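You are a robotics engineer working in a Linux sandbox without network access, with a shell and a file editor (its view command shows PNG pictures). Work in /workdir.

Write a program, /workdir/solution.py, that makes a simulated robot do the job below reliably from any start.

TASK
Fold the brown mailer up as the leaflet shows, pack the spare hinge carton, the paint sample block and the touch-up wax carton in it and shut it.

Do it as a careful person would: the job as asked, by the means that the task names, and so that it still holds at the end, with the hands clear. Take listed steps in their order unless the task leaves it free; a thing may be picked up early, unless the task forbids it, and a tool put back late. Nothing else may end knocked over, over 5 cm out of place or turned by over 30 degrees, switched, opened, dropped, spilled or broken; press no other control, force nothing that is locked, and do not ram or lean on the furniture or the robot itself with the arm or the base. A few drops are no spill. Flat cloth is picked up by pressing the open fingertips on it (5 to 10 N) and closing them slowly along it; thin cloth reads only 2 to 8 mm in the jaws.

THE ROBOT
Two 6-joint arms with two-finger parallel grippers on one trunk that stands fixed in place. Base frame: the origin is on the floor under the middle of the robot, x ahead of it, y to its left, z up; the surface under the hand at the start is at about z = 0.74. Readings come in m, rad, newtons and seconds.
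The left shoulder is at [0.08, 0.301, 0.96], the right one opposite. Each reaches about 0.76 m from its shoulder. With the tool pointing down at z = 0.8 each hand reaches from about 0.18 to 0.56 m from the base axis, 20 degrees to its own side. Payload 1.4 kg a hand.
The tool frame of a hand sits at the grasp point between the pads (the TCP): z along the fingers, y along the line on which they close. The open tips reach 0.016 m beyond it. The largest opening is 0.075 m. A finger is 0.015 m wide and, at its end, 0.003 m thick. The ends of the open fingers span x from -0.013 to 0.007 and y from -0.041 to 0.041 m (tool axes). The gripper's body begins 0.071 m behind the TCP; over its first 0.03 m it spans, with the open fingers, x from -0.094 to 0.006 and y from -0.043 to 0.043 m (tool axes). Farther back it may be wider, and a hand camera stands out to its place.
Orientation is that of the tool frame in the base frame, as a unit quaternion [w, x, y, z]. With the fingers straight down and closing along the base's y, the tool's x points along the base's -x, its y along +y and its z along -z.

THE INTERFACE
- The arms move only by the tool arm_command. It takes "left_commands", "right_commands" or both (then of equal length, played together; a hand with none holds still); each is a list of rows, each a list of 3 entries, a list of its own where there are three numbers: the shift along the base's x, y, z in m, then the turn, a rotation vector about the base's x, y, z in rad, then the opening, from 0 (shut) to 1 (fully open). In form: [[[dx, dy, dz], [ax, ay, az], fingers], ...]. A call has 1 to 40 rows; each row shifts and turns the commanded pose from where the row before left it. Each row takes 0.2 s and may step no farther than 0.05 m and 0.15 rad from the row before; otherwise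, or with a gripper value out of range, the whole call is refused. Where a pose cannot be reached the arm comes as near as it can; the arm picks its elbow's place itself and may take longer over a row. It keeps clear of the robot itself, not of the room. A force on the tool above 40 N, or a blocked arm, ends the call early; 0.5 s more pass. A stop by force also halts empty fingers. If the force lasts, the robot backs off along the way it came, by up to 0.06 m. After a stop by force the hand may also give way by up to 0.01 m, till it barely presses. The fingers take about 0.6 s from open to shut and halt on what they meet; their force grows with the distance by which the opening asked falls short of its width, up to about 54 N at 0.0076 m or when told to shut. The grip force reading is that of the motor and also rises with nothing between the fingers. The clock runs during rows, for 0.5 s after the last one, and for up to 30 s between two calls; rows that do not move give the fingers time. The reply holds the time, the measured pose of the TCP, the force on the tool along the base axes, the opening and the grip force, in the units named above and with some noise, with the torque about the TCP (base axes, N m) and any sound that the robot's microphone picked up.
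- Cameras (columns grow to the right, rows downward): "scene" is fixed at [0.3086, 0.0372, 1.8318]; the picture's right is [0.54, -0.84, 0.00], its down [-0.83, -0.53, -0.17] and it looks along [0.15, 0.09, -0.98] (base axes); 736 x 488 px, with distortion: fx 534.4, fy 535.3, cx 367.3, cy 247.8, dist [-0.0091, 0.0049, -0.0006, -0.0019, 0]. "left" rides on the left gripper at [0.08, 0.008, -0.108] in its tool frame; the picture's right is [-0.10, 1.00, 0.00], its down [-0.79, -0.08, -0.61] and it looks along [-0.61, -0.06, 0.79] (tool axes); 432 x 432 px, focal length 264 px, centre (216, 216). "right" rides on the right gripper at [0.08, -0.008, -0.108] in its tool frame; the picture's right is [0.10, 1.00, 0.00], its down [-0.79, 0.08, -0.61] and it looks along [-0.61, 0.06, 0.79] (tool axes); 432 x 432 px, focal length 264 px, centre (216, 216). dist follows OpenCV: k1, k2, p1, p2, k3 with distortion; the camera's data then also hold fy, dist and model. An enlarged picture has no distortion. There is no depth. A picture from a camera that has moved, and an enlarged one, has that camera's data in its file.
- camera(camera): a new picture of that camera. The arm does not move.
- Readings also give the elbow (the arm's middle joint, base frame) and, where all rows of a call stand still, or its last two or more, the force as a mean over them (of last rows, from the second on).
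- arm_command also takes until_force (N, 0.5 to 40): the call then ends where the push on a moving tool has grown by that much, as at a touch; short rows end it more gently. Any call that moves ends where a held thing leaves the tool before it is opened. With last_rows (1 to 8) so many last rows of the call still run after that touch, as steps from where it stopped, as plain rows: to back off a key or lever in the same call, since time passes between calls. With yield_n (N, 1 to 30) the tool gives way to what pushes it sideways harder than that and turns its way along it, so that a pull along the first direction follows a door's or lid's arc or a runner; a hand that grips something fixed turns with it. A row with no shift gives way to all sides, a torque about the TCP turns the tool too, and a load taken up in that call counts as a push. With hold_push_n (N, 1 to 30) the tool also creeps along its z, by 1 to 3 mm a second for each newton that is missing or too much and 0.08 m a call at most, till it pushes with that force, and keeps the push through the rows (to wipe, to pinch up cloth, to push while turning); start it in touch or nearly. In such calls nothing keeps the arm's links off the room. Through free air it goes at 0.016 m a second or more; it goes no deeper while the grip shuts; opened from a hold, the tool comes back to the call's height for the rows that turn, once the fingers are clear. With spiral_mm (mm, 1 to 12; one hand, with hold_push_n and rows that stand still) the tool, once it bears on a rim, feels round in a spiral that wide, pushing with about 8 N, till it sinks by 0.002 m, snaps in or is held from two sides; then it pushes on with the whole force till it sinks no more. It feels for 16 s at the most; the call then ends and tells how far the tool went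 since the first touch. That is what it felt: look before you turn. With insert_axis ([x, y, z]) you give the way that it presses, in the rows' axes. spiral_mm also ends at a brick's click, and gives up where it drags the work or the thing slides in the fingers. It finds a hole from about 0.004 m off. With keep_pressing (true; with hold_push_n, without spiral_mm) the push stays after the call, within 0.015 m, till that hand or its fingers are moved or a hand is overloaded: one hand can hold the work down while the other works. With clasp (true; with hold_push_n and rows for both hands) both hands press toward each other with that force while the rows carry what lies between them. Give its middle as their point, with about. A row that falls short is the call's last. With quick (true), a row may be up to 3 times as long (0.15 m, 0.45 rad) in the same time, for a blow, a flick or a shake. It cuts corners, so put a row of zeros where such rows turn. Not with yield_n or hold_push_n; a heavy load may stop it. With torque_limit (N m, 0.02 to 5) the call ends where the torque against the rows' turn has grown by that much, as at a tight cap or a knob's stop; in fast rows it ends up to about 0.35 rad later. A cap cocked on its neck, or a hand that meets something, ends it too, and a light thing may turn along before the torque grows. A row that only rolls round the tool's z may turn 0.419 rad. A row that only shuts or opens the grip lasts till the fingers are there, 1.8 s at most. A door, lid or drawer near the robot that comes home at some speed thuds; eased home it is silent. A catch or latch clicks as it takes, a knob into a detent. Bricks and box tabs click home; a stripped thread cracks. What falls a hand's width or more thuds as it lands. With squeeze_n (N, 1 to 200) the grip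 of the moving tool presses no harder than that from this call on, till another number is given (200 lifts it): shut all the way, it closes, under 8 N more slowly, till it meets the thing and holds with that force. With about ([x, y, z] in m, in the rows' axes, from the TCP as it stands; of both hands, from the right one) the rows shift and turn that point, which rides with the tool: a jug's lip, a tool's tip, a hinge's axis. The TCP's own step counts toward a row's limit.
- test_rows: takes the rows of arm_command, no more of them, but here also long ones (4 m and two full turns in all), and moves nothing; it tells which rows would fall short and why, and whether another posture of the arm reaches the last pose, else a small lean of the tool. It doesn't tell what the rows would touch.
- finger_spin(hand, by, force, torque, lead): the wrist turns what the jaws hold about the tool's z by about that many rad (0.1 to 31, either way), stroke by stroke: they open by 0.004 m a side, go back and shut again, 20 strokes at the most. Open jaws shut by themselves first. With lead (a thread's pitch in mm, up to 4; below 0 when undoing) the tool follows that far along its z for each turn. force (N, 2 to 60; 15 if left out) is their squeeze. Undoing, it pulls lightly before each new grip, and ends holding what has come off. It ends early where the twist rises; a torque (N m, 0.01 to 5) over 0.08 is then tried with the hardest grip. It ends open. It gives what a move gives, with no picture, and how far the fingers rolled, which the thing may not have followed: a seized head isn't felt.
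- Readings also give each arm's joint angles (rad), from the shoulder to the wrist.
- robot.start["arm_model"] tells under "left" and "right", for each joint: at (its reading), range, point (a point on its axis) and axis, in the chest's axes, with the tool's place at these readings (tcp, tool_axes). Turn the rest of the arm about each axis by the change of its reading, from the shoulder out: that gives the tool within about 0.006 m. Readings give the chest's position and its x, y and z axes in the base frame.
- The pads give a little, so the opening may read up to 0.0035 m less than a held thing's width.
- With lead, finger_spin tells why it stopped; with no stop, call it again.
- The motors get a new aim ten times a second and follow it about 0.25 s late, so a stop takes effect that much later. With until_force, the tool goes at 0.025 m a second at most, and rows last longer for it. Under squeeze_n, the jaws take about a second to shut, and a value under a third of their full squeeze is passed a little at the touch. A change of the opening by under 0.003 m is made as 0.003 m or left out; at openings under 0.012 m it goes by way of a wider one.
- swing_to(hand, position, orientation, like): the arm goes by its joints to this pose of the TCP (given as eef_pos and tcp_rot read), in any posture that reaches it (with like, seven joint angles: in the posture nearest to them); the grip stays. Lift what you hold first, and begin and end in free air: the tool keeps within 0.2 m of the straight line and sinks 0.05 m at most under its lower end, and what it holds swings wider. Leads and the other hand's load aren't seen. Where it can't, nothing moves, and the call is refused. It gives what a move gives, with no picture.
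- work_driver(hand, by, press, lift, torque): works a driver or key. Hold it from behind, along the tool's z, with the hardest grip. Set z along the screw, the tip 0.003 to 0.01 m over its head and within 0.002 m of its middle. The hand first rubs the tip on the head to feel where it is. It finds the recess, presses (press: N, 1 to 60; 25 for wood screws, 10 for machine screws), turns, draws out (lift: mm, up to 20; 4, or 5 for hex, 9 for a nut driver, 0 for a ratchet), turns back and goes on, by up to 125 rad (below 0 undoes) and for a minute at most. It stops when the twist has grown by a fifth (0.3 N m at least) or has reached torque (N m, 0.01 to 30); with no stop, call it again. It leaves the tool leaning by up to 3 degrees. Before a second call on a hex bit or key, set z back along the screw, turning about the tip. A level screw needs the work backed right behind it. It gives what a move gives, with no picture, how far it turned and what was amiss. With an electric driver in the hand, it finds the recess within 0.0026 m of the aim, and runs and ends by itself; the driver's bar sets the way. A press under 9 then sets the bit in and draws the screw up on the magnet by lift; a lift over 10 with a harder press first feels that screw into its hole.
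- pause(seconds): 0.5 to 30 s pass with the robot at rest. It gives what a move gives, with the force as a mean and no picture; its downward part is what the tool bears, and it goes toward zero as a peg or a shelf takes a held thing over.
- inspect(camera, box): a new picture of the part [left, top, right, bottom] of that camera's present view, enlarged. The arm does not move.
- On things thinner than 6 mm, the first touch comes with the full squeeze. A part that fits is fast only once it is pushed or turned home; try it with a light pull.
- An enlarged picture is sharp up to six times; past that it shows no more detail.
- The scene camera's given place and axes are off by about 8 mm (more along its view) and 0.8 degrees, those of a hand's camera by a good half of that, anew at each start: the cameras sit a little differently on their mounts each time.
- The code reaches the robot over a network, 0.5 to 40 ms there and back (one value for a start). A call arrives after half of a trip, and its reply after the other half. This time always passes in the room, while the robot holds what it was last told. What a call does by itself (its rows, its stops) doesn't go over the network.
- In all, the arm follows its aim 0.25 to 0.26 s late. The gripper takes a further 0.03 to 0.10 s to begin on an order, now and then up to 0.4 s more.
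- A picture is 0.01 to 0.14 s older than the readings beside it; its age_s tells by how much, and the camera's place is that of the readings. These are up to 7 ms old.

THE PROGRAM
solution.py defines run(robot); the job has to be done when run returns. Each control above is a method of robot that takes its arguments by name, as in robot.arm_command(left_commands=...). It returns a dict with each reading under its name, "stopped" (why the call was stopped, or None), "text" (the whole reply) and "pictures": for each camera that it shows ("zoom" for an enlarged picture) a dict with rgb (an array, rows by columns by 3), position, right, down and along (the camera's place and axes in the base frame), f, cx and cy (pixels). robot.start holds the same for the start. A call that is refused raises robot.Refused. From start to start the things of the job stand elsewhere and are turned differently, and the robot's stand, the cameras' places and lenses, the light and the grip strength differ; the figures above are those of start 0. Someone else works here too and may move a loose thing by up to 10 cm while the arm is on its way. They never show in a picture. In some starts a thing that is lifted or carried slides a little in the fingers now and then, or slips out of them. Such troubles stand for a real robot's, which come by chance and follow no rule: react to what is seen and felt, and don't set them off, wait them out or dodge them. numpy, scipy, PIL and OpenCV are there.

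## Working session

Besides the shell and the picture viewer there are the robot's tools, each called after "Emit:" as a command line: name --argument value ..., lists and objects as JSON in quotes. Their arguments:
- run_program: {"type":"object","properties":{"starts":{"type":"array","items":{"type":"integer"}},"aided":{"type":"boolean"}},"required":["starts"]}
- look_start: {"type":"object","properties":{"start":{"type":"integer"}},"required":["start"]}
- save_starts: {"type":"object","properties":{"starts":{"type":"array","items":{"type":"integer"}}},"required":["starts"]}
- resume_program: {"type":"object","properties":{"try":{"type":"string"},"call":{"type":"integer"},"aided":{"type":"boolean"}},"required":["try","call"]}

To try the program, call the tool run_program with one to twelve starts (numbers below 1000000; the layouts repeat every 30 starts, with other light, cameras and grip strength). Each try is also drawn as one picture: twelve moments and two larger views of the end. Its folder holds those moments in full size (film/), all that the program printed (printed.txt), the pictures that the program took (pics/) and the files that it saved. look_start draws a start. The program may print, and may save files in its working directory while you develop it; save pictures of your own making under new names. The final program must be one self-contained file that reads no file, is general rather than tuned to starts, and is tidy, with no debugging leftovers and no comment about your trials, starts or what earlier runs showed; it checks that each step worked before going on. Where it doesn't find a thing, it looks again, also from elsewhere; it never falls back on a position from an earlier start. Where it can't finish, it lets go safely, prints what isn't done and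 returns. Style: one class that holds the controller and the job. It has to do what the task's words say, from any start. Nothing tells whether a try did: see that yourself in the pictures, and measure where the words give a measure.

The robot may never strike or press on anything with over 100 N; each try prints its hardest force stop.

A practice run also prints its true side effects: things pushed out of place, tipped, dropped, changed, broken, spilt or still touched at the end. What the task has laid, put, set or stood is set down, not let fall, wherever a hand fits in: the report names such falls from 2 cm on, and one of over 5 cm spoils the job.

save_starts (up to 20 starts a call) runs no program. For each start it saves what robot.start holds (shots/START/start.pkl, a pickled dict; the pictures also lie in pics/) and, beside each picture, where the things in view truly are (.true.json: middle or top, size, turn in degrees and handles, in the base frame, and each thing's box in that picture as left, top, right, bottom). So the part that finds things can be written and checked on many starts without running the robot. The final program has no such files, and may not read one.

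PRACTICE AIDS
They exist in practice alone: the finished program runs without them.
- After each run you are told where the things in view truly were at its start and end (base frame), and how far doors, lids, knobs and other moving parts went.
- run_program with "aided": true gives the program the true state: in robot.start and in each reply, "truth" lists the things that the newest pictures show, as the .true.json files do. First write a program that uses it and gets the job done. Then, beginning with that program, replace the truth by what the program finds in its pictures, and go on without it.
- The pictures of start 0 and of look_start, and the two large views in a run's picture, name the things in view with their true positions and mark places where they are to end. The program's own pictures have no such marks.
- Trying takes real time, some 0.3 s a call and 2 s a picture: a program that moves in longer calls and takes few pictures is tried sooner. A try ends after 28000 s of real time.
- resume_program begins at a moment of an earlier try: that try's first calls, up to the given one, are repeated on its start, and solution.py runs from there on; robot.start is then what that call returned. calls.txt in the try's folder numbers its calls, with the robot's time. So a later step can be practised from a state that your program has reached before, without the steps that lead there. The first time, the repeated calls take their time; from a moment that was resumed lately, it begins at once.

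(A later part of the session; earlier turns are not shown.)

```bash
cd /workdir; cat dev/prims.py
```

```text
def other(h): return 'left' if h=='right' else 'right'
def natural(h,d):
    """tool x square to d, on the robot's side"""
    x=np.cross(Z,d); return x if x[0]<0 else -x
def slant(h,d,a,psi=None):
    x=natural(h,d); psi=np.clip(a-55,0,20) if psi is None else psi
    return rv(np.cross(d,x)*D(psi))@lean(d,a,x)
def press(b,h,p,R,f,up=0.03,side=np.zeros(3)):
    b.play(**{h:[W(p+up*Z,R,0)]},v=0.04,w=0.14)
    b.play(**{h:[W(p),W(F=-f*Z+side,n=3)]},v=0.015,log='hold')
def rise(b,h,dz=0.04,d=np.zeros(3)):
    p=b.goal[h].p
    b.play(**{h:[W(n=3),W(p+dz*Z),W(p+dz*Z+d)]},v=0.03)
def polar(d,a):
    c,s=np.cos(D(a)),np.sin(D(a)); return c*d+s*Z,c*Z-s*d
def edge_lift(b,h,H,d,L,N,top,tau,la=12,ti=-15,ya=-12,v=0.003):
    x=natural(h,d); c=-x
    R=rv(np.cross(c,-d)*D(ya))@rv(np.cross(c,-Z)*D(ti))@lean(d,la,x)
    o=R@np.array([-0.006 if ti>0 else 0.004,0.0375*np.sign(R[:,1]@d),0])
    Q=lambda p,F=(0,0,0),n=None: W(p-o,R,1,F=F,n=n)
    b.play(**{h:[Q(H+(L+0.018)*d+0.04*Z)]},v=0.04,w=0.14)
    b.play(**{h:[Q(H+(L+0.016)*d),W(F=-3*Z,n=3)]},v=0.012,hold=3)
    z0=(b.tip(h)-b.goal[h].p)[2]; H=H+z0*Z
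    b.play(**{h:[Q(H+L*d,-2.5*Z-3*d,4),W(F=-N*d-2.5*Z,n=4),W(F=-N*d-2.5*Z,n=2),Q(H+L*d+0.002*Z,-N*d,2)]},v=0.005,log='in z0=%.1f'%(z0*1000))
    for a0,a1 in((0,top/3),(top/3,2*top/3),(2*top/3,top)):
        ws=[]
        for al in np.linspace(a0,a1,4)[1:]:
            r,t=polar(d,al); ws.append(Q(H+0.004*Z+L*r,-N*r+tau/L*min(1,al/18)*t))
        b.play(**{h:ws},v=v,hold=1,log='a%d'%a1)
    p=b.goal[h].p
    b.play(**{h:[W(n=4),W(p+0.02*d),W(p+(0.035+L*(1-np.cos(D(top))))*d+0.01*Z)]},v=0.02,hold=1,log='off')
def arc(h,H,d,path,tau,N=0):
    """path: (angle, radius, lean)"""
    ws=[]
    for (a0,r0,l0),(a1,r1,l1) in zip(path,path[1:]):
        for k in np.linspace(0,1,int(abs(a1-a0)//12)+3)[1:]:
            a,rad=a0+k*(a1-a0),r0+k*(r1-r0); r,t=polar(d,a); T=tau/rad*min(1,a/18)
            ws.append(W(H+rad*r-0.004*t,slant(h,d,l0+k*(l1-l0)),0,F=T*t-(N+(0.8*T if r1<r0-0.01 else 0))*r))
    return ws
def sweep(b,h,H,d,path,tau,N=0,v=0.012,log='sweep',hold=2):
    b.play(**{h:arc(h,H,d,path,tau,N)},v=v,hold=hold,log=log)
def unfold(h,H,d,r,l0,l1):
    ws=[]
    for k in np.linspace(0,1,7):
        a=138-k*62; e,t=polar(d,a)
        ws.append(W(H+r*e-0.004*t,slant(h,d,l0+k*(l1-l0)),0,F=0.3/r*max(0,(a-85)/55)*t,n=3))
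    return ws+[W(H+r*Z+0.06*d,n=4)]
def under(b,h,H,d,L,la=55,deep=0.013):
    R=slant(h,d,la)
    b.play(**{h:[W(H+(L+0.02)*d+0.04*Z,R,0)]},v=0.04,w=0.14)
    b.play(**{h:[W(H+(L+0.02)*d+0.003*Z),W(F=-2*Z,n=2),W(H+(L-deep)*d+0.003*Z,F=-2*Z-1.5*d)]},v=0.01,hold=1,log='under')
def away(b,h,y=0.33):
    s=1 if h=='left' else -1
    p=b.goal[h].p
    b.play(**{h:[W(n=2),W([p[0],p[1],max(p[2],0.86)]),W([0.36,s*y,0.90],DOWN)]},v=0.04,w=0.14)
def swing(b,h,p,R,g=None):
    A=b.A[h]; q0=b.q[h]
    sols=[A.ik(np.array(p)-TIP*R[:,2],R,np.r_[q0[:5],r]) for r in(q0[5],1.5,-1.5)]
    q,e=min(sols,key=lambda x:round(x[1],3))
    if e>0.003: print('IKswing',h,e,q,p); raise Halt()
    n=int(np.abs(q-q0).max()/0.3)+1; ws=[]
    for k in np.arange(1,n+1)/n:
        a,Rk=A.fk(q0+k*(q-q0))[:2]; ws.append(W(a+TIP*Rk[:,2],Rk,g))
    b.play(**{h:ws},v=0.04,w=0.14)
def carry(b,h,to,yaw,sx,u0=0.045,la=10):
    U,V,P=boxframe(b); c=P(0,0,0); a=(yaw-b.T['brown mailer']['yaw']+180)%360-180
    s=-1 if h=='left' else 1
    R=lean(-V,6,sx*U); p=P(s*u0,-0.066,0.042)
    swing(b,h,p+0.07*Z,R,0.5)
    b.play(**{h:[W(p),W(g=0,n=6)]},v=0.015,squeeze_n=15,log='pinch')
    to=np.array([*to,0.74])
    b.play(**{h:[W(c+k*(to-c)+rv(Z*D(a*k))@(p-c),rv(Z*D(a*k))@R) for k in np.linspace(0,1,7)[1:]]},v=0.015,w=0.08,hold=2,log='carried')
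    p=b.goal[h].p
    b.play(**{h:[W(g=0.5,n=4),W(p+0.07*Z)]},v=0.02,log='free')
def hold_in(b,h,u=-0.05,v=-0.005,f=15):
    U,V,P=boxframe(b); s=1 if h=='left' else -1
    R=rv(-s*V*D(15))@lean(-V,22,-V)
    press(b,h,P(s*u,v,0.003),R,f,up=0.10)
def ear(b,h,sv,z=0.022,rad=0.04,la=40):
    """sv: -1 front, +1 back"""
    U,V,P=boxframe(b); s=-1 if h=='left' else 1; d=s*U; n=-sv*V
    H=P(s*0.100,sv*0.067,z)
    def Q(a,off,T,psi):
        c,k=np.cos(D(a)),np.sin(D(a)); r=c*d+k*n; t=c*n-k*d
        return W(H+rad*r-off*t,slant(h,d,la,psi),0,F=T*t-0.4*T*Z)
    psi=(lambda a:10+a*10/140) if sv<0 else (lambda a:a*25/140)
    w=Q(0,0.032,0,psi(0))
    b.play(**{h:[W(w.p+0.06*d+0.07*Z,w.R,0),W(w.p+0.05*d),w]},v=0.03,w=0.14)
    b.play(**{h:[Q(a,0.006,0.1/rad*min(1,a/20),psi(a)) for a in range(0,91,15)]},v=0.008,hold=1,log='ear90')
    b.play(**{h:[Q(a,0.005,0.1/rad,psi(a)) for a in range(105,136,15)]+[Q(145,0.005,4,psi(145))]},v=0.008,hold=2,log='ear140')
    b.take(b.robot.pause(seconds=10))
    w=Q(80,0.012,0,psi(80))
    b.play(**{h:[Q(120,0.005,1,psi(120)),Q(100,0.005,0.5,psi(100)),w,W(w.p+0.05*d+0.02*Z)]},v=0.012,hold=1,log='earoff')
def att(d,a,back):
    """lean toward d by a, then tip the hand toward the robot by back"""
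    x=natural(None,d)
    return rv(np.cross(Z,x)*D(back))@lean(d,a,x)
def side_under(b,h,v0=-0.02):
    U,V,P=boxframe(b); s=-1 if h=='left' else 1; d=s*U; o=other(h)
    R=lean(-V,6,-d); p=P(-s*0.04,-0.071,0.042)
    swing(b,o,p+0.07*Z,R,0.6)
    b.play(**{o:[W(p),W(g=0,n=6)]},v=0.015,squeeze_n=15,log='pinch')
    b.play(**{o:[W(P(-s*0.04,-0.0615,0.042)),W(P(-s*0.04,-0.058,0.075))]},v=0.01,hold=2,log='up')
    b.cam(h)
    under(b,h,P(s*0.1032,v0,0),d,0.1345,deep=0.02)
    b.cam(h)
    b.play(**{o:[W(P(-s*0.04,-0.0615,0.046)),W(g=0.5,n=4),W(p+0.07*Z)]},v=0.015,log='down')
    hold_in(b,o,u=-0.04,f=18)
def side_roll(b,h,v0=-0.02):
    U,V,P=boxframe(b); s=-1 if h=='left' else 1; d=s*U
    H=P(s*0.1032,v0,0.0015)
    def Q(H,a,rad,la,back,T,g=0):
        r,t=polar(d,a); R=att(d,la,back)
        return W(H+rad*r-0.004*t+0.0375*g*d,R,g,F=T*t)
    b.play(**{h:[Q(H,a,0.112,55,a/9,2*min(1,a/18)) for a in range(6,91,12)]},v=0.012,hold=2,log='wall90')
    b.cam(h)
    T=P(s*0.1015,v0,0.067)
    b.play(**{h:[Q(T,a,0.042,55-(a-90)*55/70,10+(a-90)/14,2+(a-90)/25) for a in range(100,161,10)]},v=0.008,hold=2,log='over')
    b.cam(h)
    b.play(**{h:[Q(T,160,0.042,0,15,5,g) for g in np.linspace(0.1,0.9,9)]},v=0.008,hold=2,log='open')
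    b.cam(h)
    R=att(d,0,15)
    G=lambda ui,z,w,F: W(P(s*(ui+w/2),v0,z),R,w/0.075,F=F)
    b.play(**{h:[G(0.063,0.055,0.0675,-5*Z),G(0.066,0.05,0.05,-5*Z),G(0.07,0.035,0.042,-5*Z)]},v=0.005,hold=2,log='down')
    b.cam(h)
    r=b.play(**{h:[G(0.08,0.025,0.028,-4*Z),G(0.088,0.02,0.02,-3*Z),G(0.0985,0.02,0,-3*Z)]},v=0.004,hold=5,log='pinch',squeeze_n=30)
    print(r['text'][-300:])
    b.cam(h)
    b.play(**{h:[W(g=0.5,n=4),W(P(s*0.0985,v0-0.02,0.12))]},v=0.015,log='free')
def wall_up(b,h,sv):
    U,V,P=boxframe(b); s=-1 if h=='left' else 1; d=s*U
    R=slant(h,d,45,10) if sv>0 else att(d,30,0)
    Q=lambda v,F=0,u=0.08,z=0.045: W(P(s*u,sv*v,z),R,0,F=-sv*F*V)
    if sv>0: b.play(**{h:[Q(0.02,u=0.22,z=0.11),Q(0.12,u=0.2),Q(0.12)]},v=0.03,w=0.14)
    else: b.play(**{h:[Q(0.02,u=0.2,z=0.14),Q(0.11,z=0.1,u=0.1),Q(0.11)]},v=0.03,w=0.14)
    b.play(**{h:[Q(0.085),Q(0.068,2.5)]},v=0.008,hold=2,log='wallup')
    b.play(**{h:[Q(0.074,0.5),Q(0.085)]},v=0.003)
    b.play(**{h:[Q(0.12),Q(0.12,u=0.2),Q(0.02,u=0.22,z=0.11)] if sv>0 else [Q(0.11),Q(0.11,z=0.12)]},v=0.03,log='walloff')
def roll(b,h,v0=-0.015):
    U,V,P=boxframe(b); s=-1 if h=='left' else 1; d=s*U
    R=att(d,0,15)
    G=lambda ui,z,w,F=(0,0,0): W(P(s*(ui+w/2),v0,z),R,w/0.075,F=F)
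    b.play(**{h:[G(0.17,0.13,0.07),G(0.16,0.085,0.07)]},v=0.03,w=0.14)
    b.play(**{h:[G(0.10,0.09,0.07,-1.5*d-1*Z),G(0.07,0.085,0.07,-1.5*d-3*Z)]},v=0.008,hold=1,log='over')
    b.play(**{h:[G(0.063,0.068,0.07,-1*d-4*Z),G(0.063,0.055,0.065,-5*Z),G(0.064,0.048,0.05,-5*Z)]},v=0.005,hold=2,log='down')
    b.cam(h)
    b.play(**{h:[G(0.07,0.035,0.042,-5*Z)]},v=0.004,hold=2,log='down2')
    b.cam(h)
    r=b.play(**{h:[G(0.08,0.025,0.028,-4*Z),G(0.088,0.02,0.02,-3*Z),G(0.0985,0.02,0,-3*Z)]},v=0.004,hold=5,log='pinch',squeeze_n=30)
    print([l for l in r['text'].splitlines() if 'sound' in l or 'click' in l], [k for k in r if 'sound' in k])
    b.cam(h)
    b.play(**{h:[W(g=0.5,n=4),W(P(s*0.0985,v0-0.02,0.12))]},v=0.015,log='free')
def roll2(b,h,v0=-0.005,back=28):
    U,V,P=boxframe(b); s=-1 if h=='left' else 1; d=s*U
    def G(uo,z,w,la,F=(0,0,0)):
        "outer finger pad at uo,z"
        R=att(d,la,back); y=R[:,1]*np.sign(R[:,1]@d)
        return W(P(s*uo,v0,z)-y*w/2,R,w/0.075,F=F)
    b.play(**{h:[G(0.2,0.12,0.075,45),G(0.18,0.04,0.075,45)]},v=0.03,w=0.14)
    b.play(**{h:[G(0.13,0.047,0.075,45,-2*d),G(0.105,0.052,0.07,45,-4*d)]},v=0.008,hold=1,log='wall')
    b.cam(h)
    b.play(**{h:[G(0.105,0.055,0.05,35,-4*d),G(0.105,0.055,0.042,15,-3*d-4*Z),G(0.105,0.05,0.04,5,-3*d-5*Z)]},v=0.005,w=0.06,hold=2,log='down')
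    b.cam(h)
    b.play(**{h:[G(0.105,0.035,0.037,0,-2*d-6*Z)]},v=0.003,hold=2,log='down2')
    b.cam(h)
    r=b.play(**{h:[G(0.105,0.025,0.025,0,-5*Z),G(0.105,0.02,0.018,0,-3*Z),G(0.0985,0.02,0,0,-3*Z)]},v=0.003,hold=5,log='pinch',squeeze_n=30)
    print([l for l in r['text'].splitlines() if 'sound' in l or 'click' in l], [k for k in r if 'sound' in k])
    b.cam(h)
    b.play(**{h:[W(g=0.5,n=4),W(P(s*0.0985,v0-0.04,0.12))]},v=0.015,log='free')
def trim(b,h,dirs,k=0.8):
    e=b.tip(h)-b.goal[h].p
    for t in dirs: b.off[h]=b.off[h]-k*(e@t)*t
def ear(b,h,sv,z=0.022,rad=0.04,la=40,top=142):
    """sv: -1 front, +1 back"""
    U,V,P=boxframe(b); s=-1 if h=='left' else 1; d=s*U; n=-sv*V
    H=P(s*0.100,sv*0.067,z)
    def Q(a,off,T):
        c,k=np.cos(D(a)),np.sin(D(a)); r=c*d+k*n; t=c*n-k*d
        return W(H+rad*r-off*t,slant(h,d,la,10+a*10/140 if sv<0 else a*25/140),0,F=T*t-0.4*T*Z)
    w=Q(0,0.032,0)
    b.play(**{h:[W(w.p+0.06*d+0.07*Z,w.R,0),W(w.p+0.05*d),w]},v=0.03,w=0.14)
    b.play(**{h:[Q(a,0.006,0.1/rad*min(1,a/20)) for a in range(0,91,15)]},v=0.008,hold=1,log='ear90')
    trim(b,h,[U,V])
    b.play(**{h:[Q(a,0.005,0.1/rad) for a in (105,120)]},v=0.008,hold=1,log='ear120')
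    trim(b,h,[U,V])
    b.play(**{h:[Q(a,0.005,0.1/rad) for a in (130,top)]},v=0.008,hold=1,log='ear140')
    trim(b,h,[U,V])
    b.play(**{h:[Q(top,0.005,0.1/rad)]},v=0.008,hold=1,log='ear140')
    b.take(b.robot.pause(seconds=10))
    w=Q(80,0.012,0); b.off[h]=np.zeros(3)
    b.play(**{h:[Q(120,0.005,1),Q(100,0.005,0.5),w,W(w.p+0.05*d+0.02*Z)]},v=0.012,hold=1,log='earoff')
    p=b.goal[h].p; b.play(**{h:W(p+0.07*Z)})
def hold_in(b,h,u=-0.05,v=-0.005,f=15):
    U,V,P=boxframe(b); s=1 if h=='left' else -1
    swing(b,h,P(s*u,v,0.11),att(-s*U,22,20),0)
    press(b,h,P(s*u,v,0.003),b.goal[h].R,f,up=0.03)
def prebend(b,h,v0=-0.015):
    U,V,P=boxframe(b); s=-1 if h=='left' else 1; d=s*U
    H=P(s*0.1032,v0,0.0015)
    def Q(a,T,off=0.004):
        r,t=polar(d,a); return W(H+0.112*r-off*t,att(d,55,a/9),0,F=T*t)
    b.play(**{h:[Q(a,2*min(1,a/18)) for a in range(6,91,12)]},v=0.012,hold=2,log='wall90')
    b.play(**{h:[Q(70,1),Q(50,0),Q(40,0,0.012)]},v=0.012,hold=2,log='back')
def hold_ears(b,h,f=14):
    U,V,P=boxframe(b); s=-1 if h=='left' else 1; d=s*U
    R=frame(-Z,x=d); R=rv(np.cross(Z,d)*D(8))@rv(np.cross(Z,-V)*D(0))@R
    swing(b,h,P(s*0.10,0,0.11),R,1)
    b.cam(h)
    b.play(**{h:[W(P(s*0.10,0,0.066)),W(P(s*0.10,0,0.064),F=-6*Z,n=3)]},v=0.008,hold=1,log='onears')
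    b.cam(h)
    b.play(**{h:[W(P(s*0.10,0,0.06),g=g,F=-8*Z,n=1) for g in np.linspace(0.95,0.65,7)]+[W(F=-f*Z,n=3)]},v=0.008,hold=1,log='closed')
    b.cam(h)
def roll3(b,h,v0=-0.005,back=28):
    U,V,P=boxframe(b); s=-1 if h=='left' else 1; d=s*U
    H=P(s*0.1032,v0,0.0015)
    def Q(H,a,rad,la,bk,T,g=0,N=0):
        r,t=polar(d,a); R=att(d,la,bk)
        return W(H+rad*r-0.004*t+0.0375*g*d,R,g,F=T*t-N*r)
    b.play(**{h:[Q(H,a,0.11,55,a/6,2*(a-48)/42,N=1.5*(a-48)/42) for a in range(48,91,7)]},v=0.012,hold=2,log='wall90')
    T=P(s*0.1015,v0,0.067)
    b.play(**{h:[Q(T,a,0.042,55-(a-90)*55/70,15+(a-90)*(back-15)/70,2+(a-90)/25) for a in range(100,161,10)]},v=0.008,hold=2,log='over')
    b.play(**{h:[Q(T,160,0.042,0,back,5,g) for g in np.linspace(0.1,0.9,9)]},v=0.008,hold=2,log='open')
    b.cam(h)
    R=att(d,0,back)
    G=lambda ui,z,w,F: W(P(s*(ui+w/2),v0,z),R,w/0.075,F=F)
    b.play(**{h:[G(0.063,0.055,0.0675,-5*Z),G(0.066,0.05,0.045,-5*Z),G(0.07,0.035,0.037,-5*Z)]},v=0.005,hold=2,log='down')
    b.cam(h)
    r=b.play(**{h:[G(0.08,0.025,0.026,-4*Z),G(0.088,0.02,0.018,-3*Z),G(0.0995,0.02,0,-3*Z)]},v=0.004,hold=5,log='pinch',squeeze_n=30)
    print([l for l in r['text'].splitlines() if 'sound' in l or 'click' in l], [k for k in r if 'sound' in k])
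    b.cam(h)
    b.play(**{h:[W(g=0.5,n=4),W(P(s*0.0985,v0-0.04,0.12))]},v=0.015,log='free')
def hold_ear(b,h,f=12):
    U,V,P=boxframe(b); s=-1 if h=='left' else 1; d=s*U
    R=att(d,10,42)
    swing(b,h,P(s*0.106,0.01,0.10),R,0.6)
    b.play(**{h:[W(P(s*0.106,0.043,0.04)),W(g=0,n=6)]},v=0.012,squeeze_n=15,log='earpinch')
    b.play(**{h:[W(P(s*0.10,0.028,0.034),F=-f*Z,n=6)]},v=0.008,hold=2,log='eardown')
    b.cam(h)
def roll4(b,h,a0=39,v0=-0.01,back=36,w=0.05):
    U,V,P=boxframe(b); s=-1 if h=='left' else 1; d=s*U
    H=P(s*0.1032,v0,0.0015); T=P(s*0.1015,v0,0.067)
    def Q(H,a,rad,la,bk,T,N=0):
        r,t=polar(d,a); R=att(d,la,bk); y=R[:,1]*np.sign(R[:,1]@d)
        return W(H+rad*r-0.004*t+y*w/2,R,w/0.075,F=T*t-N*r)
    def G(uo,z,w,la,F=(0,0,0)):
        R=att(d,la,back); y=R[:,1]*np.sign(R[:,1]@d)
        return W(P(s*uo,v0,z)-y*w/2,R,w/0.075,F=F)
    q=Q(H,a0-4,0.112,45,10,0)
    b.play(**{h:[W(q.p+0.05*d,q.R,q.g),q]},v=0.02)
    b.play(**{h:[Q(H,a,0.112,45,10+(a-a0)/3,2*(a-a0)/45,N=1.0*(a-a0)/45) for a in np.linspace(a0,90,7)]},v=0.012,hold=2,log='wall90')
    b.play(**{h:[Q(T,a,0.044,45-(a-90)/5,27+(a-90)*(back-27)/70,2+(a-90)/30) for a in range(100,161,10)]},v=0.008,hold=2,log='over')
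    b.cam(h)
    b.play(**{h:[G(0.105,0.055,0.048,28,-4*d-2*Z),G(0.105,0.055,0.042,15,-3*d-4*Z),G(0.105,0.05,0.04,5,-3*d-5*Z)]},v=0.005,w=0.06,hold=2,log='down')
    b.cam(h)
    b.play(**{h:[G(0.105,0.035,0.037,0,-2*d-6*Z)]},v=0.003,hold=2,log='down2')
    r=b.play(**{h:[G(0.105,0.028,0.025,0,-5*Z),G(0.105,0.025,0.018,0,-3*Z),G(0.0995,0.025,0,0,-3*Z)]},v=0.003,hold=5,log='pinch',squeeze_n=20)
    print([l for l in r['text'].splitlines() if 'sound' in l or 'click' in l], [k for k in r if 'sound' in k])
    b.cam(h)
    r=b.play(**{h:[W(F=-20*Z,n=4)]},hold=3,log='press')
    print([l for l in r['text'].splitlines() if 'sound' in l or 'click' in l], [k for k in r if 'sound' in k])
    b.play(**{h:[W(n=3),W(g=0.5,n=4)]},v=0.015,log='free')
    b.play(**{h:[W(P(s*0.0985,v0-0.05,0.12))]},v=0.015,log='free')
def back_up(b,h):
    U,V,P=boxframe(b); s=-1 if h=='left' else 1; d=s*U
    R=slant(h,d,42,10)
    Q=lambda v,F=0,u=0.085,z=0.04: W(P(s*u,v,z),R,0,F=-F*V)
    b.play(**{h:[Q(0.0,u=0.25,z=0.06),Q(0.115,u=0.23),Q(0.115)]},v=0.03,w=0.14)
    b.play(**{h:[Q(0.085),Q(0.069,2.5)]},v=0.008,hold=2,log='wallup')
    b.play(**{h:[Q(0.073,0.5),Q(0.083)]},v=0.003)
    b.play(**{h:[Q(0.11),Q(0.11,u=0.23),Q(0.0,u=0.25,z=0.06)]},v=0.03,log='walloff')
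def hold_front(b,h,f=10):
    U,V,P=boxframe(b); s=-1 if h=='left' else 1; d=s*U
< truncated lines 274-280 >
...)
    swing(b,h,p-0.045*V+0.1*Z,R,0)
    b.play(**{h:[W(p+0.025*Z-0.006*V),W(p,n=3),W(F=-f*Z,n=3)]},v=0.02,log='hold')
def leave_in(b,h):
    U,V,P=boxframe(b); p=b.goal[h].p
    b.play(**{h:[W(n=3),W(p+0.025*Z-0.006*V),W(p-0.045*V+0.1*Z)]},v=0.02)
def fake(b,c,yaw):
    if type(b.robot).__name__=='Fake': b.T['brown mailer'].update(centre=[*c,0.741],yaw=yaw)
def square(b,h,to,yaw=-90,f=10):
    U,V,P=boxframe(b); c=P(0,0,0); a=(yaw-b.T['brown mailer']['yaw']+180)%360-180
    p,R=b.goal[h].p,b.goal[h].R; to=np.array([*to,0.74])
    b.play(**{h:[W(n=2)]+[W(c+k*(to-c)+rv(Z*D(a*k))@(p-c),rv(Z*D(a*k))@R) for k in np.linspace(0,1,4)[1:]]+[W(F=-f*Z,n=3)]},v=0.012,w=0.06,hold=1,log='square')
    fake(b,to[:2],yaw)
def hold_ears(b,h,f=18):
    U,V,P=boxframe(b); s=-1 if h=='left' else 1; d=s*U
    R=lean(d,43,-d)
    swing(b,h,P(s*0.16,-0.03,0.13),R,1)
    b.play(**{h:[W(P(s*0.085,0,0.10))]},v=0.02)
    b.cam(h)
    b.play(**{h:[W(P(s*0.085,0,0.068)),W(P(s*0.085,0,0.066),F=-7*Z,n=3)]},v=0.008,hold=1,log='onears')
    b.play(**{h:[W(P(s*0.085,0,0.062),g=g,F=-9*Z,n=1) for g in np.linspace(0.95,0.65,7)]+[W(F=-f*Z,n=3)]},v=0.008,hold=1,log='closed')
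    b.cam(h)
def lid_back(b,h,to=-55):
    U,V,P=boxframe(b); s=-1 if h=='left' else 1; d=s*U
    R=att(d,10,52); H=P(s*0.03,0.0615,0.066)
    def Q(a,off,T):
        r,t=polar(V,90+a); return W(H+0.095*r+off*t,R,0,F=-T*t)
    swing(b,h,Q(14,0.04,0).p,R,0)
    b.play(**{h:[Q(a,0.004,3*min(1,(15-a)/20)) for a in np.linspace(14,to,8)]},v=0.012,hold=2,log='lidback')
    b.play(**{h:[Q(-30,0.004,1),Q(-15,0.004,0),Q(14,0.03,0)]},v=0.02,hold=1,log='lidoff')
def snd(r):
    x=[l for l in r['text'].splitlines() if 'sound' in l or 'click' in l or 'hear' in l]
    if x: print(x,[k for k in r if 'sound' in k or 'hear' in k])
def roll4(b,h,a0=39,v0=-0.005,back=20,w=0.05):
    U,V,P=boxframe(b); s=-1 if h=='left' else 1; d=s*U
    H=P(s*0.1032,v0,0.0015); T=P(s*0.1015,v0,0.067)
    def Q(H,a,rad,la,bk,T,N=0):
        r,t=polar(d,a); R=att(d,la,bk); y=R[:,1]*np.sign(R[:,1]@d)
        return W(H+rad*r-0.004*t+y*w/2,R,w/0.075,F=T*t-N*r)
    def G(uo,z,w,la,F=(0,0,0)):
        R=att(d,la,back); y=R[:,1]*np.sign(R[:,1]@d)
        return W(P(s*uo,v0,z)-y*w/2,R,w/0.075,F=F)
    q=Q(H,a0-4,0.112,45,10,0)
    swing(b,h,q.p+0.05*d+0.08*Z,q.R,q.g)
    b.play(**{h:[W(q.p+0.05*d,q.R,q.g),q]},v=0.02)
    b.play(**{h:[Q(H,a,0.112,45,10,2*(a-a0)/45,N=1.0*(a-a0)/45) for a in np.linspace(a0,90,7)]},v=0.012,hold=2,log='wall90')
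    b.play(**{h:[Q(T,a,0.044,45-(a-90)/5,10+(a-90)*(back-10)/70,2+(a-90)/30) for a in range(100,161,10)]},v=0.008,hold=2,log='over')
    b.play(**{h:[G(0.105,0.055,0.048,28,-4*d-2*Z),G(0.105,0.055,0.042,15,-3*d-4*Z),G(0.105,0.05,0.04,5,-3*d-5*Z)]},v=0.005,w=0.06,hold=2,log='down')
    snd(b.play(**{h:[G(0.105,0.035,0.037,0,-2*d-6*Z)]},v=0.003,hold=2,log='down2'))
    snd(b.play(**{h:[G(0.105,0.03,0.025,0,-5*Z),G(0.105,0.03,0.018,0,-3*Z),G(0.0995,0.03,0,0,-3*Z)]},v=0.003,hold=5,log='pinch',squeeze_n=20))
    b.cam(h)
    snd(b.play(**{h:[W(F=-15*Z,n=4)]},hold=3,log='press'))
    b.play(**{h:[W(n=3),W(g=0.6,n=4)]},v=0.015,hold=2,log='free')
    b.cam(h)
def press_ears(b,h,g1,f=18,u=0.085):
    U,V,P=boxframe(b); s=-1 if h=='left' else 1; d=s*U
    b.play(**{h:[W(P(s*u,0,0.08),g=1,n=4)]},v=0.01,hold=1); trim(b,h,[U,V]); b.play(**{h:[W(P(s*u,0,0.072))]},v=0.005,hold=1,log='above')
    b.play(**{h:[W(P(s*u,0,0.066),F=-7*Z,n=4)]},v=0.008,hold=1,log='onears')
    b.play(**{h:[W(P(s*u,0,0.062),g=g,F=-9*Z,n=1) for g in np.linspace(0.95,g1,7)]+[W(F=-f*Z,n=3)]},v=0.008,hold=1,log='closed')
    b.cam(h)
def hold_ears(b,h,f=18):
    U,V,P=boxframe(b); s=-1 if h=='left' else 1; d=s*U
    R=lean(d,43,-d)
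    swing(b,h,P(s*0.16,-0.03,0.13),R,1)
    b.play(**{h:[W(P(s*0.085,0,0.10))]},v=0.02)
    press_ears(b,h,0.55,f)
def clamp_ears(b,h,back=32,v0=0.006,f=12):
    U,V,P=boxframe(b); s=-1 if h=='left' else 1; d=s*U
    R=att(d,0,back)
    swing(b,h,P(s*0.108,-0.03,0.11),R,0.7)
    b.play(**{h:[W(P(s*0.108,v0,0.05)),W(P(s*0.108,v0,0.024))]},v=0.012,hold=1,log='astride')
    b.cam(h)
    for k in range(2):
        b.play(**{h:[W(P(s*0.102,v0,0.024),g=0,n=6)]},hold=3,squeeze_n=6,log='pinch')
        b.play(**{h:[W(F=-6*Z,n=2),W(P(s*0.102,v0,0.003),F=-11*Z),W(F=-(11+f)*Z,n=3)]},v=0.004,hold=2,log='slid')
        b.cam(h)
        if k==0:
            b.play(**{h:[W(F=-8*Z,n=2)]}); b.play(**{h:[W(g=0.25,F=-8*Z,n=3)]}); b.play(**{h:[W(n=2),W(P(s*0.102,v0,0.024))]},v=0.01,hold=1,log='up')
    b.play(**{h:[W(F=-(5+f)*Z,g=0,n=4)]},squeeze_n=25,log='tight')
def ang(b,s,h='right'): print(s,'[%.1f]'%b.r['time'],*['%s=%.1f'%(k,b.T.get(n,{'now':0})['now'])+('' if n in b.seen else '?') for k,n in(('O',h+' outer wall'),('T',h+' wall top'),('I',h+' inner wall'),('FW','front wall'),('BW','back wall'),('FE',h+' front ear'),('BE',h+' back ear'))],'t',b.T['brown mailer']['tilt'],b.force(h).round().astype(int),'w%.1f'%(1000*b.r[h+'_gripper_width']),np.round(1000*(b.tip(h)-b.goal[h].p)).astype(int))
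def roll5(b,h,a0=39,v0=-0.005,back=20,w=0.05,fresh=False):
    U,V,P=boxframe(b); s=-1 if h=='left' else 1; d=s*U
    H=P(s*0.1032,v0,0.0015); T=P(s*0.1015,v0,0.067)
    def Q(H,a,rad,la,bk,T,N=0):
        r,t=polar(d,a); R=att(d,la,bk); y=R[:,1]*np.sign(R[:,1]@d)
        return W(H+rad*r-0.004*t+y*w/2,R,w/0.075,F=T*t-N*r)
    def G(uo,z,w,la,F=(0,0,0)):
        R=att(d,la,back); y=R[:,1]*np.sign(R[:,1]@d)
        return W(P(s*uo,v0,z)-y*w/2,R,w/0.075,F=F)
    if fresh:
        def Q0(a,la,bk,T,w):
            r,t=polar(d,a); R=att(d,la,bk); y=R[:,1]*np.sign(R[:,1]@d)
            return W(H+0.112*r-0.004*t+y*w/2,R,w/0.075,F=T*t)
        b.play(**{h:[Q0(a,55-a/6,a/6,2*min(1,a/18),w*np.clip((a-15)/45,0,1)) for a in range(6,61,6)]},v=0.012,hold=1); ang(b,'wall60',h); a0=60
        b.play(**{h:[Q(H,a,0.112,45,10,2,N=1.0*(a-a0)/30) for a in np.linspace(a0,90,4)]},v=0.012,hold=1)
    else:
        q=Q(H,a0-4,0.112,45,10,0)
        swing(b,h,q.p+0.05*d+0.08*Z,q.R,q.g)
        b.play(**{h:[W(q.p+0.05*d,q.R,q.g),q]},v=0.02)
        b.play(**{h:[Q(H,a,0.112,45,10,2*(a-a0)/45,N=1.0*(a-a0)/45) for a in np.linspace(a0,90,7)]},v=0.012,hold=2)
    ang(b,'wall90',h)
    b.play(**{h:[Q(T,a,0.044,45-(a-90)/5,10+(a-90)*(back-10)/70,2+(a-90)/30) for a in range(100,161,10)]},v=0.008,hold=2); ang(b,'over',h)
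    b.play(**{h:[G(0.105,0.055,0.048,28,-4*d-2*Z),G(0.105,0.055,0.042,15,-3*d-4*Z),G(0.105,0.05,0.04,5,-3*d-5*Z)]},v=0.005,w=0.06,hold=2); ang(b,'down',h)
    snd(b.play(**{h:[G(0.105,0.035,0.037,0,-2*d-6*Z)]},v=0.003,hold=2)); ang(b,'down2',h)
def support(R,t): return max((R@[x,y,0])@t for x in(-0.007,0.006) for y in(-0.003,0.003))
def ear(b,h,sv,z=0.022,rad=0.04,dwell=3):
    U,V,P=boxframe(b); s=-1 if h=='left' else 1; d=s*U; n=-sv*V
    name='LR'[s>0]+'FB'[sv>0]+'E'
    def Q(a,T,gap=0):
        c,k=np.cos(D(a)),np.sin(D(a)); r=c*d+k*n; t=c*n-k*d
        H=P(s*0.100,sv*np.interp(a,[90,170],[0.0635,0.068]),z)
        R=att(d,np.interp(a,[70,140],[40,18]),np.interp(a,[20,140],[0,50])) if sv>0 else slant(h,d,40,10+np.clip(a,0,140)*10/140)
        return W(H+rad*r-(0.0015+gap+support(R,t))*t,R,0,F=T*t-0.4*T*Z)
    w=Q(-12,0,0.02); expect(b,name)
    b.play(**{h:[W(w.p+0.06*d+0.07*Z,w.R,0),W(w.p+0.05*d),w]},v=0.03,w=0.14)
    b.play(**{h:[Q(a,2.5*min(1,(a+12)/25)) for a in range(-12,100,14)]},v=0.01,hold=1,log='ear90')
    trim(b,h,[U,V],0.6)
    b.play(**{h:[Q(a,2.5) for a in (100,115,130,145,158)]+[Q(170,3.5)]+[W(F=Q(170,3.5).F,n=dwell)]+[Q(150,1.8),Q(130,1.2),Q(110,0.6),Q(90,0),Q(80,0,0.008)]},v=0.008,hold=1,log='earback')
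    b.off[h]=np.zeros(3); p=b.goal[h].p
    b.play(**{h:[W(p+0.04*d+0.01*Z),W(p+0.06*d+0.08*Z-0.03*V)]},v=0.03); expect(b,'',**{name:90})
def hold_in(b,h,u=-0.045,v=0.005,f=15):
    U,V,P=boxframe(b); s=1 if h=='left' else -1
    R=att(-s*U,18,30); p=P(s*u,v,0.003)
    swing(b,h,p-0.045*V+0.1*Z,R,0)
    b.play(**{h:[W(p+0.025*Z-0.006*V),W(p,n=3),W(F=-f*Z,n=3)]},v=0.02,log='hold')
def ear(b,h,sv,z=0.022,rad=0.042,dwell=3):
    U,V,P=boxframe(b); s=-1 if h=='left' else 1; d=s*U; n=-sv*V
    name='LR'[s>0]+'FB'[sv>0]+'E'; I=np.interp
    def Q(a,T,gap=0):
        c,k=np.cos(D(a)),np.sin(D(a)); r=c*d+k*n; t=c*n-k*d
        H=P(s*0.100,sv*I(a,[90,170],[0.0635,0.068]),z)
        R=att(d,I(a,[0,75,110,170],[45,40,38,10]),I(a,[0,45,90,120],[0,15,38,52]))@rv(Z*s*D(I(a,[0,60,110,140],[20,38,38,20]))) if sv>0 else slant(h,d,40,10+np.clip(a,0,140)*10/140)
        return W(H+rad*r-(0.0015+gap+support(R,t))*t,R,0,F=T*t-0.4*T*Z)
    w=Q(-12,0,0.02); expect(b,name)
    b.play(**{h:[W(w.p+0.06*d+0.07*Z,w.R,0),W(w.p+0.05*d),w]},v=0.03,w=0.14)
    b.play(**{h:[Q(a,2.5*min(1,(a+12)/25)) for a in range(-12,100,14)]},v=0.01,hold=1,log='ear90')
    trim(b,h,[U,V],0.6)
    b.play(**{h:[Q(a,2.5) for a in (100,115,130,145,158)]+[Q(170,3.5)]+[W(F=Q(170,3.5).F,n=dwell)]+[Q(150,1.8),Q(130,1.2),Q(110,0.6),Q(90,0),Q(80,0,0.008)]},v=0.008,hold=1,log='earback')
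    b.off[h]=np.zeros(3); p=b.goal[h].p
    b.play(**{h:[W(p+0.04*d+0.01*Z),W(p+0.06*d+0.08*Z-0.03*V)]},v=0.03); expect(b,'',**{name:90})
def back_up(b,h):
    U,V,P=boxframe(b); s=-1 if h=='left' else 1; d=s*U
    R=att(d,50,-15)@rv(Z*s*D(12)); o=support(R,-V)
    Q=lambda v,F=0,u=0.085,z=0.032: W(P(s*u,v+o,z),R,0,F=-F*V)
    b.play(**{h:[Q(0.0,u=0.2,z=0.07),Q(0.105,u=0.19,z=0.04),Q(0.105)]},v=0.03,w=0.14)
    b.play(**{h:[Q(0.08),Q(0.062,2.5)]},v=0.008,hold=2,log='wallup')
    b.play(**{h:[Q(0.066,0.5),Q(0.076)]},v=0.003)
    b.play(**{h:[Q(0.10),Q(0.10,u=0.19,z=0.04),Q(0.0,u=0.2,z=0.07)]},v=0.03,log='walloff')
def corner(R,t):
    C=np.array([R@[x,y,0] for x in(-0.007,0.006) for y in(-0.003,0.003)]); w=np.exp((C@t)/0.001)
    return w@C/w.sum()
def ear(b,h,sv,z=0.022,rad=0.034,dwell=3):
    U,V,P=boxframe(b); s=-1 if h=='left' else 1; d=s*U; n=-sv*V
    name='LR'[s>0]+'FB'[sv>0]+'E'; I=np.interp; T0=0.1/rad
    def Q(a,T,gap=0):
        c,k=np.cos(D(a)),np.sin(D(a)); r=c*d+k*n; t=c*n-k*d
        H=P(s*0.100,sv*I(a,[90,170],[0.0635,0.068]),z)
        R=att(d,I(a,[0,75,110,170],[45,40,38,10]),I(a,[0,45,90,120],[0,15,38,52]))@rv(Z*s*D(I(a,[0,60,110,140],[20,38,38,20]))) if sv>0 else slant(h,d,40,10+np.clip(a,0,140)*10/140)
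        return W(H+I(a,[100,150],[rad,0.042])*r-(0.0015+gap)*t-corner(R,t),R,0,F=T*t-0.4*T*Z)
    w=Q(-12,0,0.02); expect(b,name)
    b.play(**{h:[W(w.p+0.06*d+0.07*Z,w.R,0),W(w.p+0.05*d),w]},v=0.03,w=0.14)
    b.play(**{h:[Q(a,T0*min(1,(a+12)/25)) for a in range(-12,50,14)]},v=0.01,hold=1,log='ear45')
    trim(b,h,[U,V],0.6)
    b.play(**{h:[Q(a,T0) for a in range(58,101,14)]},v=0.01,hold=1,log='ear100')
    trim(b,h,[U,V],0.6)
    b.play(**{h:[Q(a,T0) for a in (115,130,145,158)]+[Q(170,3.5)]+[W(F=Q(170,3.5).F,n=dwell)]+[Q(150,1.8),Q(130,1.2),Q(110,0.6),Q(90,0),Q(80,0,0.008)]},v=0.008,hold=1,log='earback')
    b.off[h]=np.zeros(3); p=b.goal[h].p
    b.play(**{h:[W(p+0.04*d+0.01*Z),W(p+0.06*d+0.08*Z-0.03*V)]},v=0.03); expect(b,'',**{name:90})
def back_up(b,h):
    U,V,P=boxframe(b); s=-1 if h=='left' else 1; d=s*U
    R=att(d,50,0)@rv(Z*s*D(38)); o=corner(R,-V)
    Q=lambda v,F=0,u=0.082,z=0.032: W(P(s*u,v,z)-o,R,0,F=-F*V)
    b.play(**{h:[Q(0.0,u=0.2,z=0.07),Q(0.10,u=0.19,z=0.04),Q(0.10)]},v=0.03,w=0.14)
    track(b,h,[Q(0.08),Q(0.07,1),Q(0.063,2),Q(0.059,2.5),Q(0.057,2.5)],fmax=4.5,gain=0.5); print('wallup',b.angles())
    b.play(**{h:[Q(0.063,0.5),Q(0.077)]},v=0.003)
    b.play(**{h:[Q(0.10),Q(0.10,u=0.19,z=0.04),Q(0.0,u=0.2,z=0.07)]},v=0.03,log='walloff')
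def hold_in(b,h,u=-0.035,v=0.005,f=15):
    U,V,P=boxframe(b); s=1 if h=='left' else -1
    R=att(-s*U,12,24); p=P(s*u,v,0.003)
    swing(b,h,p-0.045*V+0.1*Z,R,0)
    b.play(**{h:[W(p+0.025*Z-0.006*V),W(p,n=3),W(F=-f*Z,n=3)]},v=0.02,log='hold')
def side_under(b,h,v0=-0.02):
    U,V,P=boxframe(b); s=-1 if h=='left' else 1; d=s*U; o=other(h)
    R=lean(-V,6,-d); p=P(-s*0.04,-0.071,0.042)
    swing(b,o,p+0.07*Z,R,0.6)
    b.play(**{o:[W(p),W(g=0,n=6)]},v=0.015,squeeze_n=15,log='pinch')
    b.play(**{o:[W(P(-s*0.04,-0.0615,0.042)),W(P(-s*0.04,-0.058,0.075))]},v=0.01,hold=2,log='up')
    under(b,h,P(s*0.1032,v0,0),d,0.1345,deep=0.02)
    b.play(**{o:[W(P(-s*0.04,-0.0615,0.046)),W(P(-s*0.04,-0.0615,0.042),lean(V,6,-d),F=-4*Z,n=4)]},v=0.015,hold=1,log='down')
    b.play(**{o:[W(g=0.5,n=4),W(p+0.07*Z)]},v=0.015,log='open')
    hold_in(b,o,f=18)
def home(b,h):
    U,V,P=boxframe(b); s=-1 if h=='left' else 1
    b.play(**{h:[W(P(s*0.2,-0.07,0.14),att(s*U,10,10))]},v=0.04,w=0.14)
def compliance(b,h):
    q=b.q[h]; p,R,P,Ax=b.A[h].fk(q); J=np.cross(Ax,p+TIP*R[:,2]-P).T
    return J@np.diag(1/KP)@J.T
def track(b,h,ws,fmax=6,S=np.eye(3),Fi=None,gain=0.7,v=0.01,show=None,**kw):
    """follows ws, one call each, learning the load"""
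    Fi=np.zeros(3) if Fi is None else Fi; S=np.array(S).T
    for w in ws:
        F=w.F+Fi; n=np.linalg.norm(F[:2])
        F[:2]*=min(1,fmax/max(n,1e-6)); F[2]=w.F[2]+np.clip(Fi[2],-4,5); Fi=F-w.F
        snd(b.play(**{h:W(w.p,w.R,w.g,F,w.n)},v=v,**kw))
        e=b.goal[h].p-b.tip(h)
        if np.linalg.norm(S.T@e)>0.02: print('blocked',e,b.angles()); raise Halt()
        if show: print('  ',np.round(-1000*e).astype(int),F.round(1),*['%.0f'%b.T.get(k,{'now':0})['now'] for k in show])
        Fi=Fi+gain*S@np.linalg.solve(S.T@compliance(b,h)@S,S.T@e)
    return Fi
def ear(b,h,sv,z=0.022,rad=0.036,dwell=3):
    U,V,P=boxframe(b); s=-1 if h=='left' else 1; d=s*U; n=-sv*V
    name='LR'[s>0]+'FB'[sv>0]+'E'; I=np.interp; T0=0.07/rad
    show=[h+(' back' if sv>0 else ' front')+' ear',('back' if sv>0 else 'front')+' wall'] if sv>0 else None
    def Q(a,T,gap=0):
        c,k=np.cos(D(a)),np.sin(D(a)); r=c*d+k*n; t=c*n-k*d
        H=P(s*0.100,sv*I(a,[90,170],[0.0635,0.066]),z)
        R=att(d,I(a,[0,75,110,170],[45,40,38,10]),I(a,[0,45,90,120],[0,15,38,52]))@rv(Z*s*D(I(a,[0,60,110,140],[20,38,38,20]))) if sv>0 else att(d,I(a,[0,75,110,150],[35,40,40,36]),I(a,[0,45,110,160],[28,25,2,-10]))@rv(Z*s*D(I(a,[0,45,90,150],[72,65,42,58])))
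        return W(H+I(a,[100,150],[rad,0.042])*r-(0.0015+gap)*t-corner(R,t),R,0,F=T*t)
    w=Q(-12,0,0.02); expect(b,name)
    b.play(**{h:[W(w.p+0.06*d+0.08*Z,w.R,0),W(w.p+0.05*d+0.01*Z),w]},v=0.03,w=0.14)
    Fi=track(b,h,[Q(a,T0*min(1,(a+12)/25)) for a in list(range(-12,143,14))+([146] if sv>0 else [156,170,175])],fmax=4,gain=0.5)
    if sv>0: b.take(b.robot.pause(seconds=10)); b.cam(h); print(b.angles())
    b.play(**{h:[Q(145,1.8),Q(130,1.2),Q(110,0.6),Q(90,0),Q(80,0,0.008)]},v=0.008,hold=1,log='earback')
    p=b.goal[h].p
    b.play(**{h:[W(p+0.04*d+0.01*Z),W(p+0.06*d+0.08*Z-0.03*V)]},v=0.03); expect(b,'',**{name:90})
def hold_in(b,h,u=-0.03,v=-0.012,f=15):
    U,V,P=boxframe(b); s=1 if h=='left' else -1
    R=att(-s*U,9,20); p=P(s*u,v,0.003)
    swing(b,h,p-0.036*V+0.1*Z,R,0)
    Fi=track(b,h,[W(p+0.025*Z-0.009*V),W(p+0.006*Z-0.002*V,n=3)],v=0.02,S=[U,V])
    b.play(**{h:[W(p,F=Fi-3*Z,n=2),W(F=Fi-f*Z,n=3)]},v=0.02,log='hold')
def leave_in(b,h):
    U,V,P=boxframe(b); p=b.goal[h].p
    b.play(**{h:[W(n=3),W(p+0.025*Z-0.009*V),W(p-0.036*V+0.1*Z)]},v=0.02)
```

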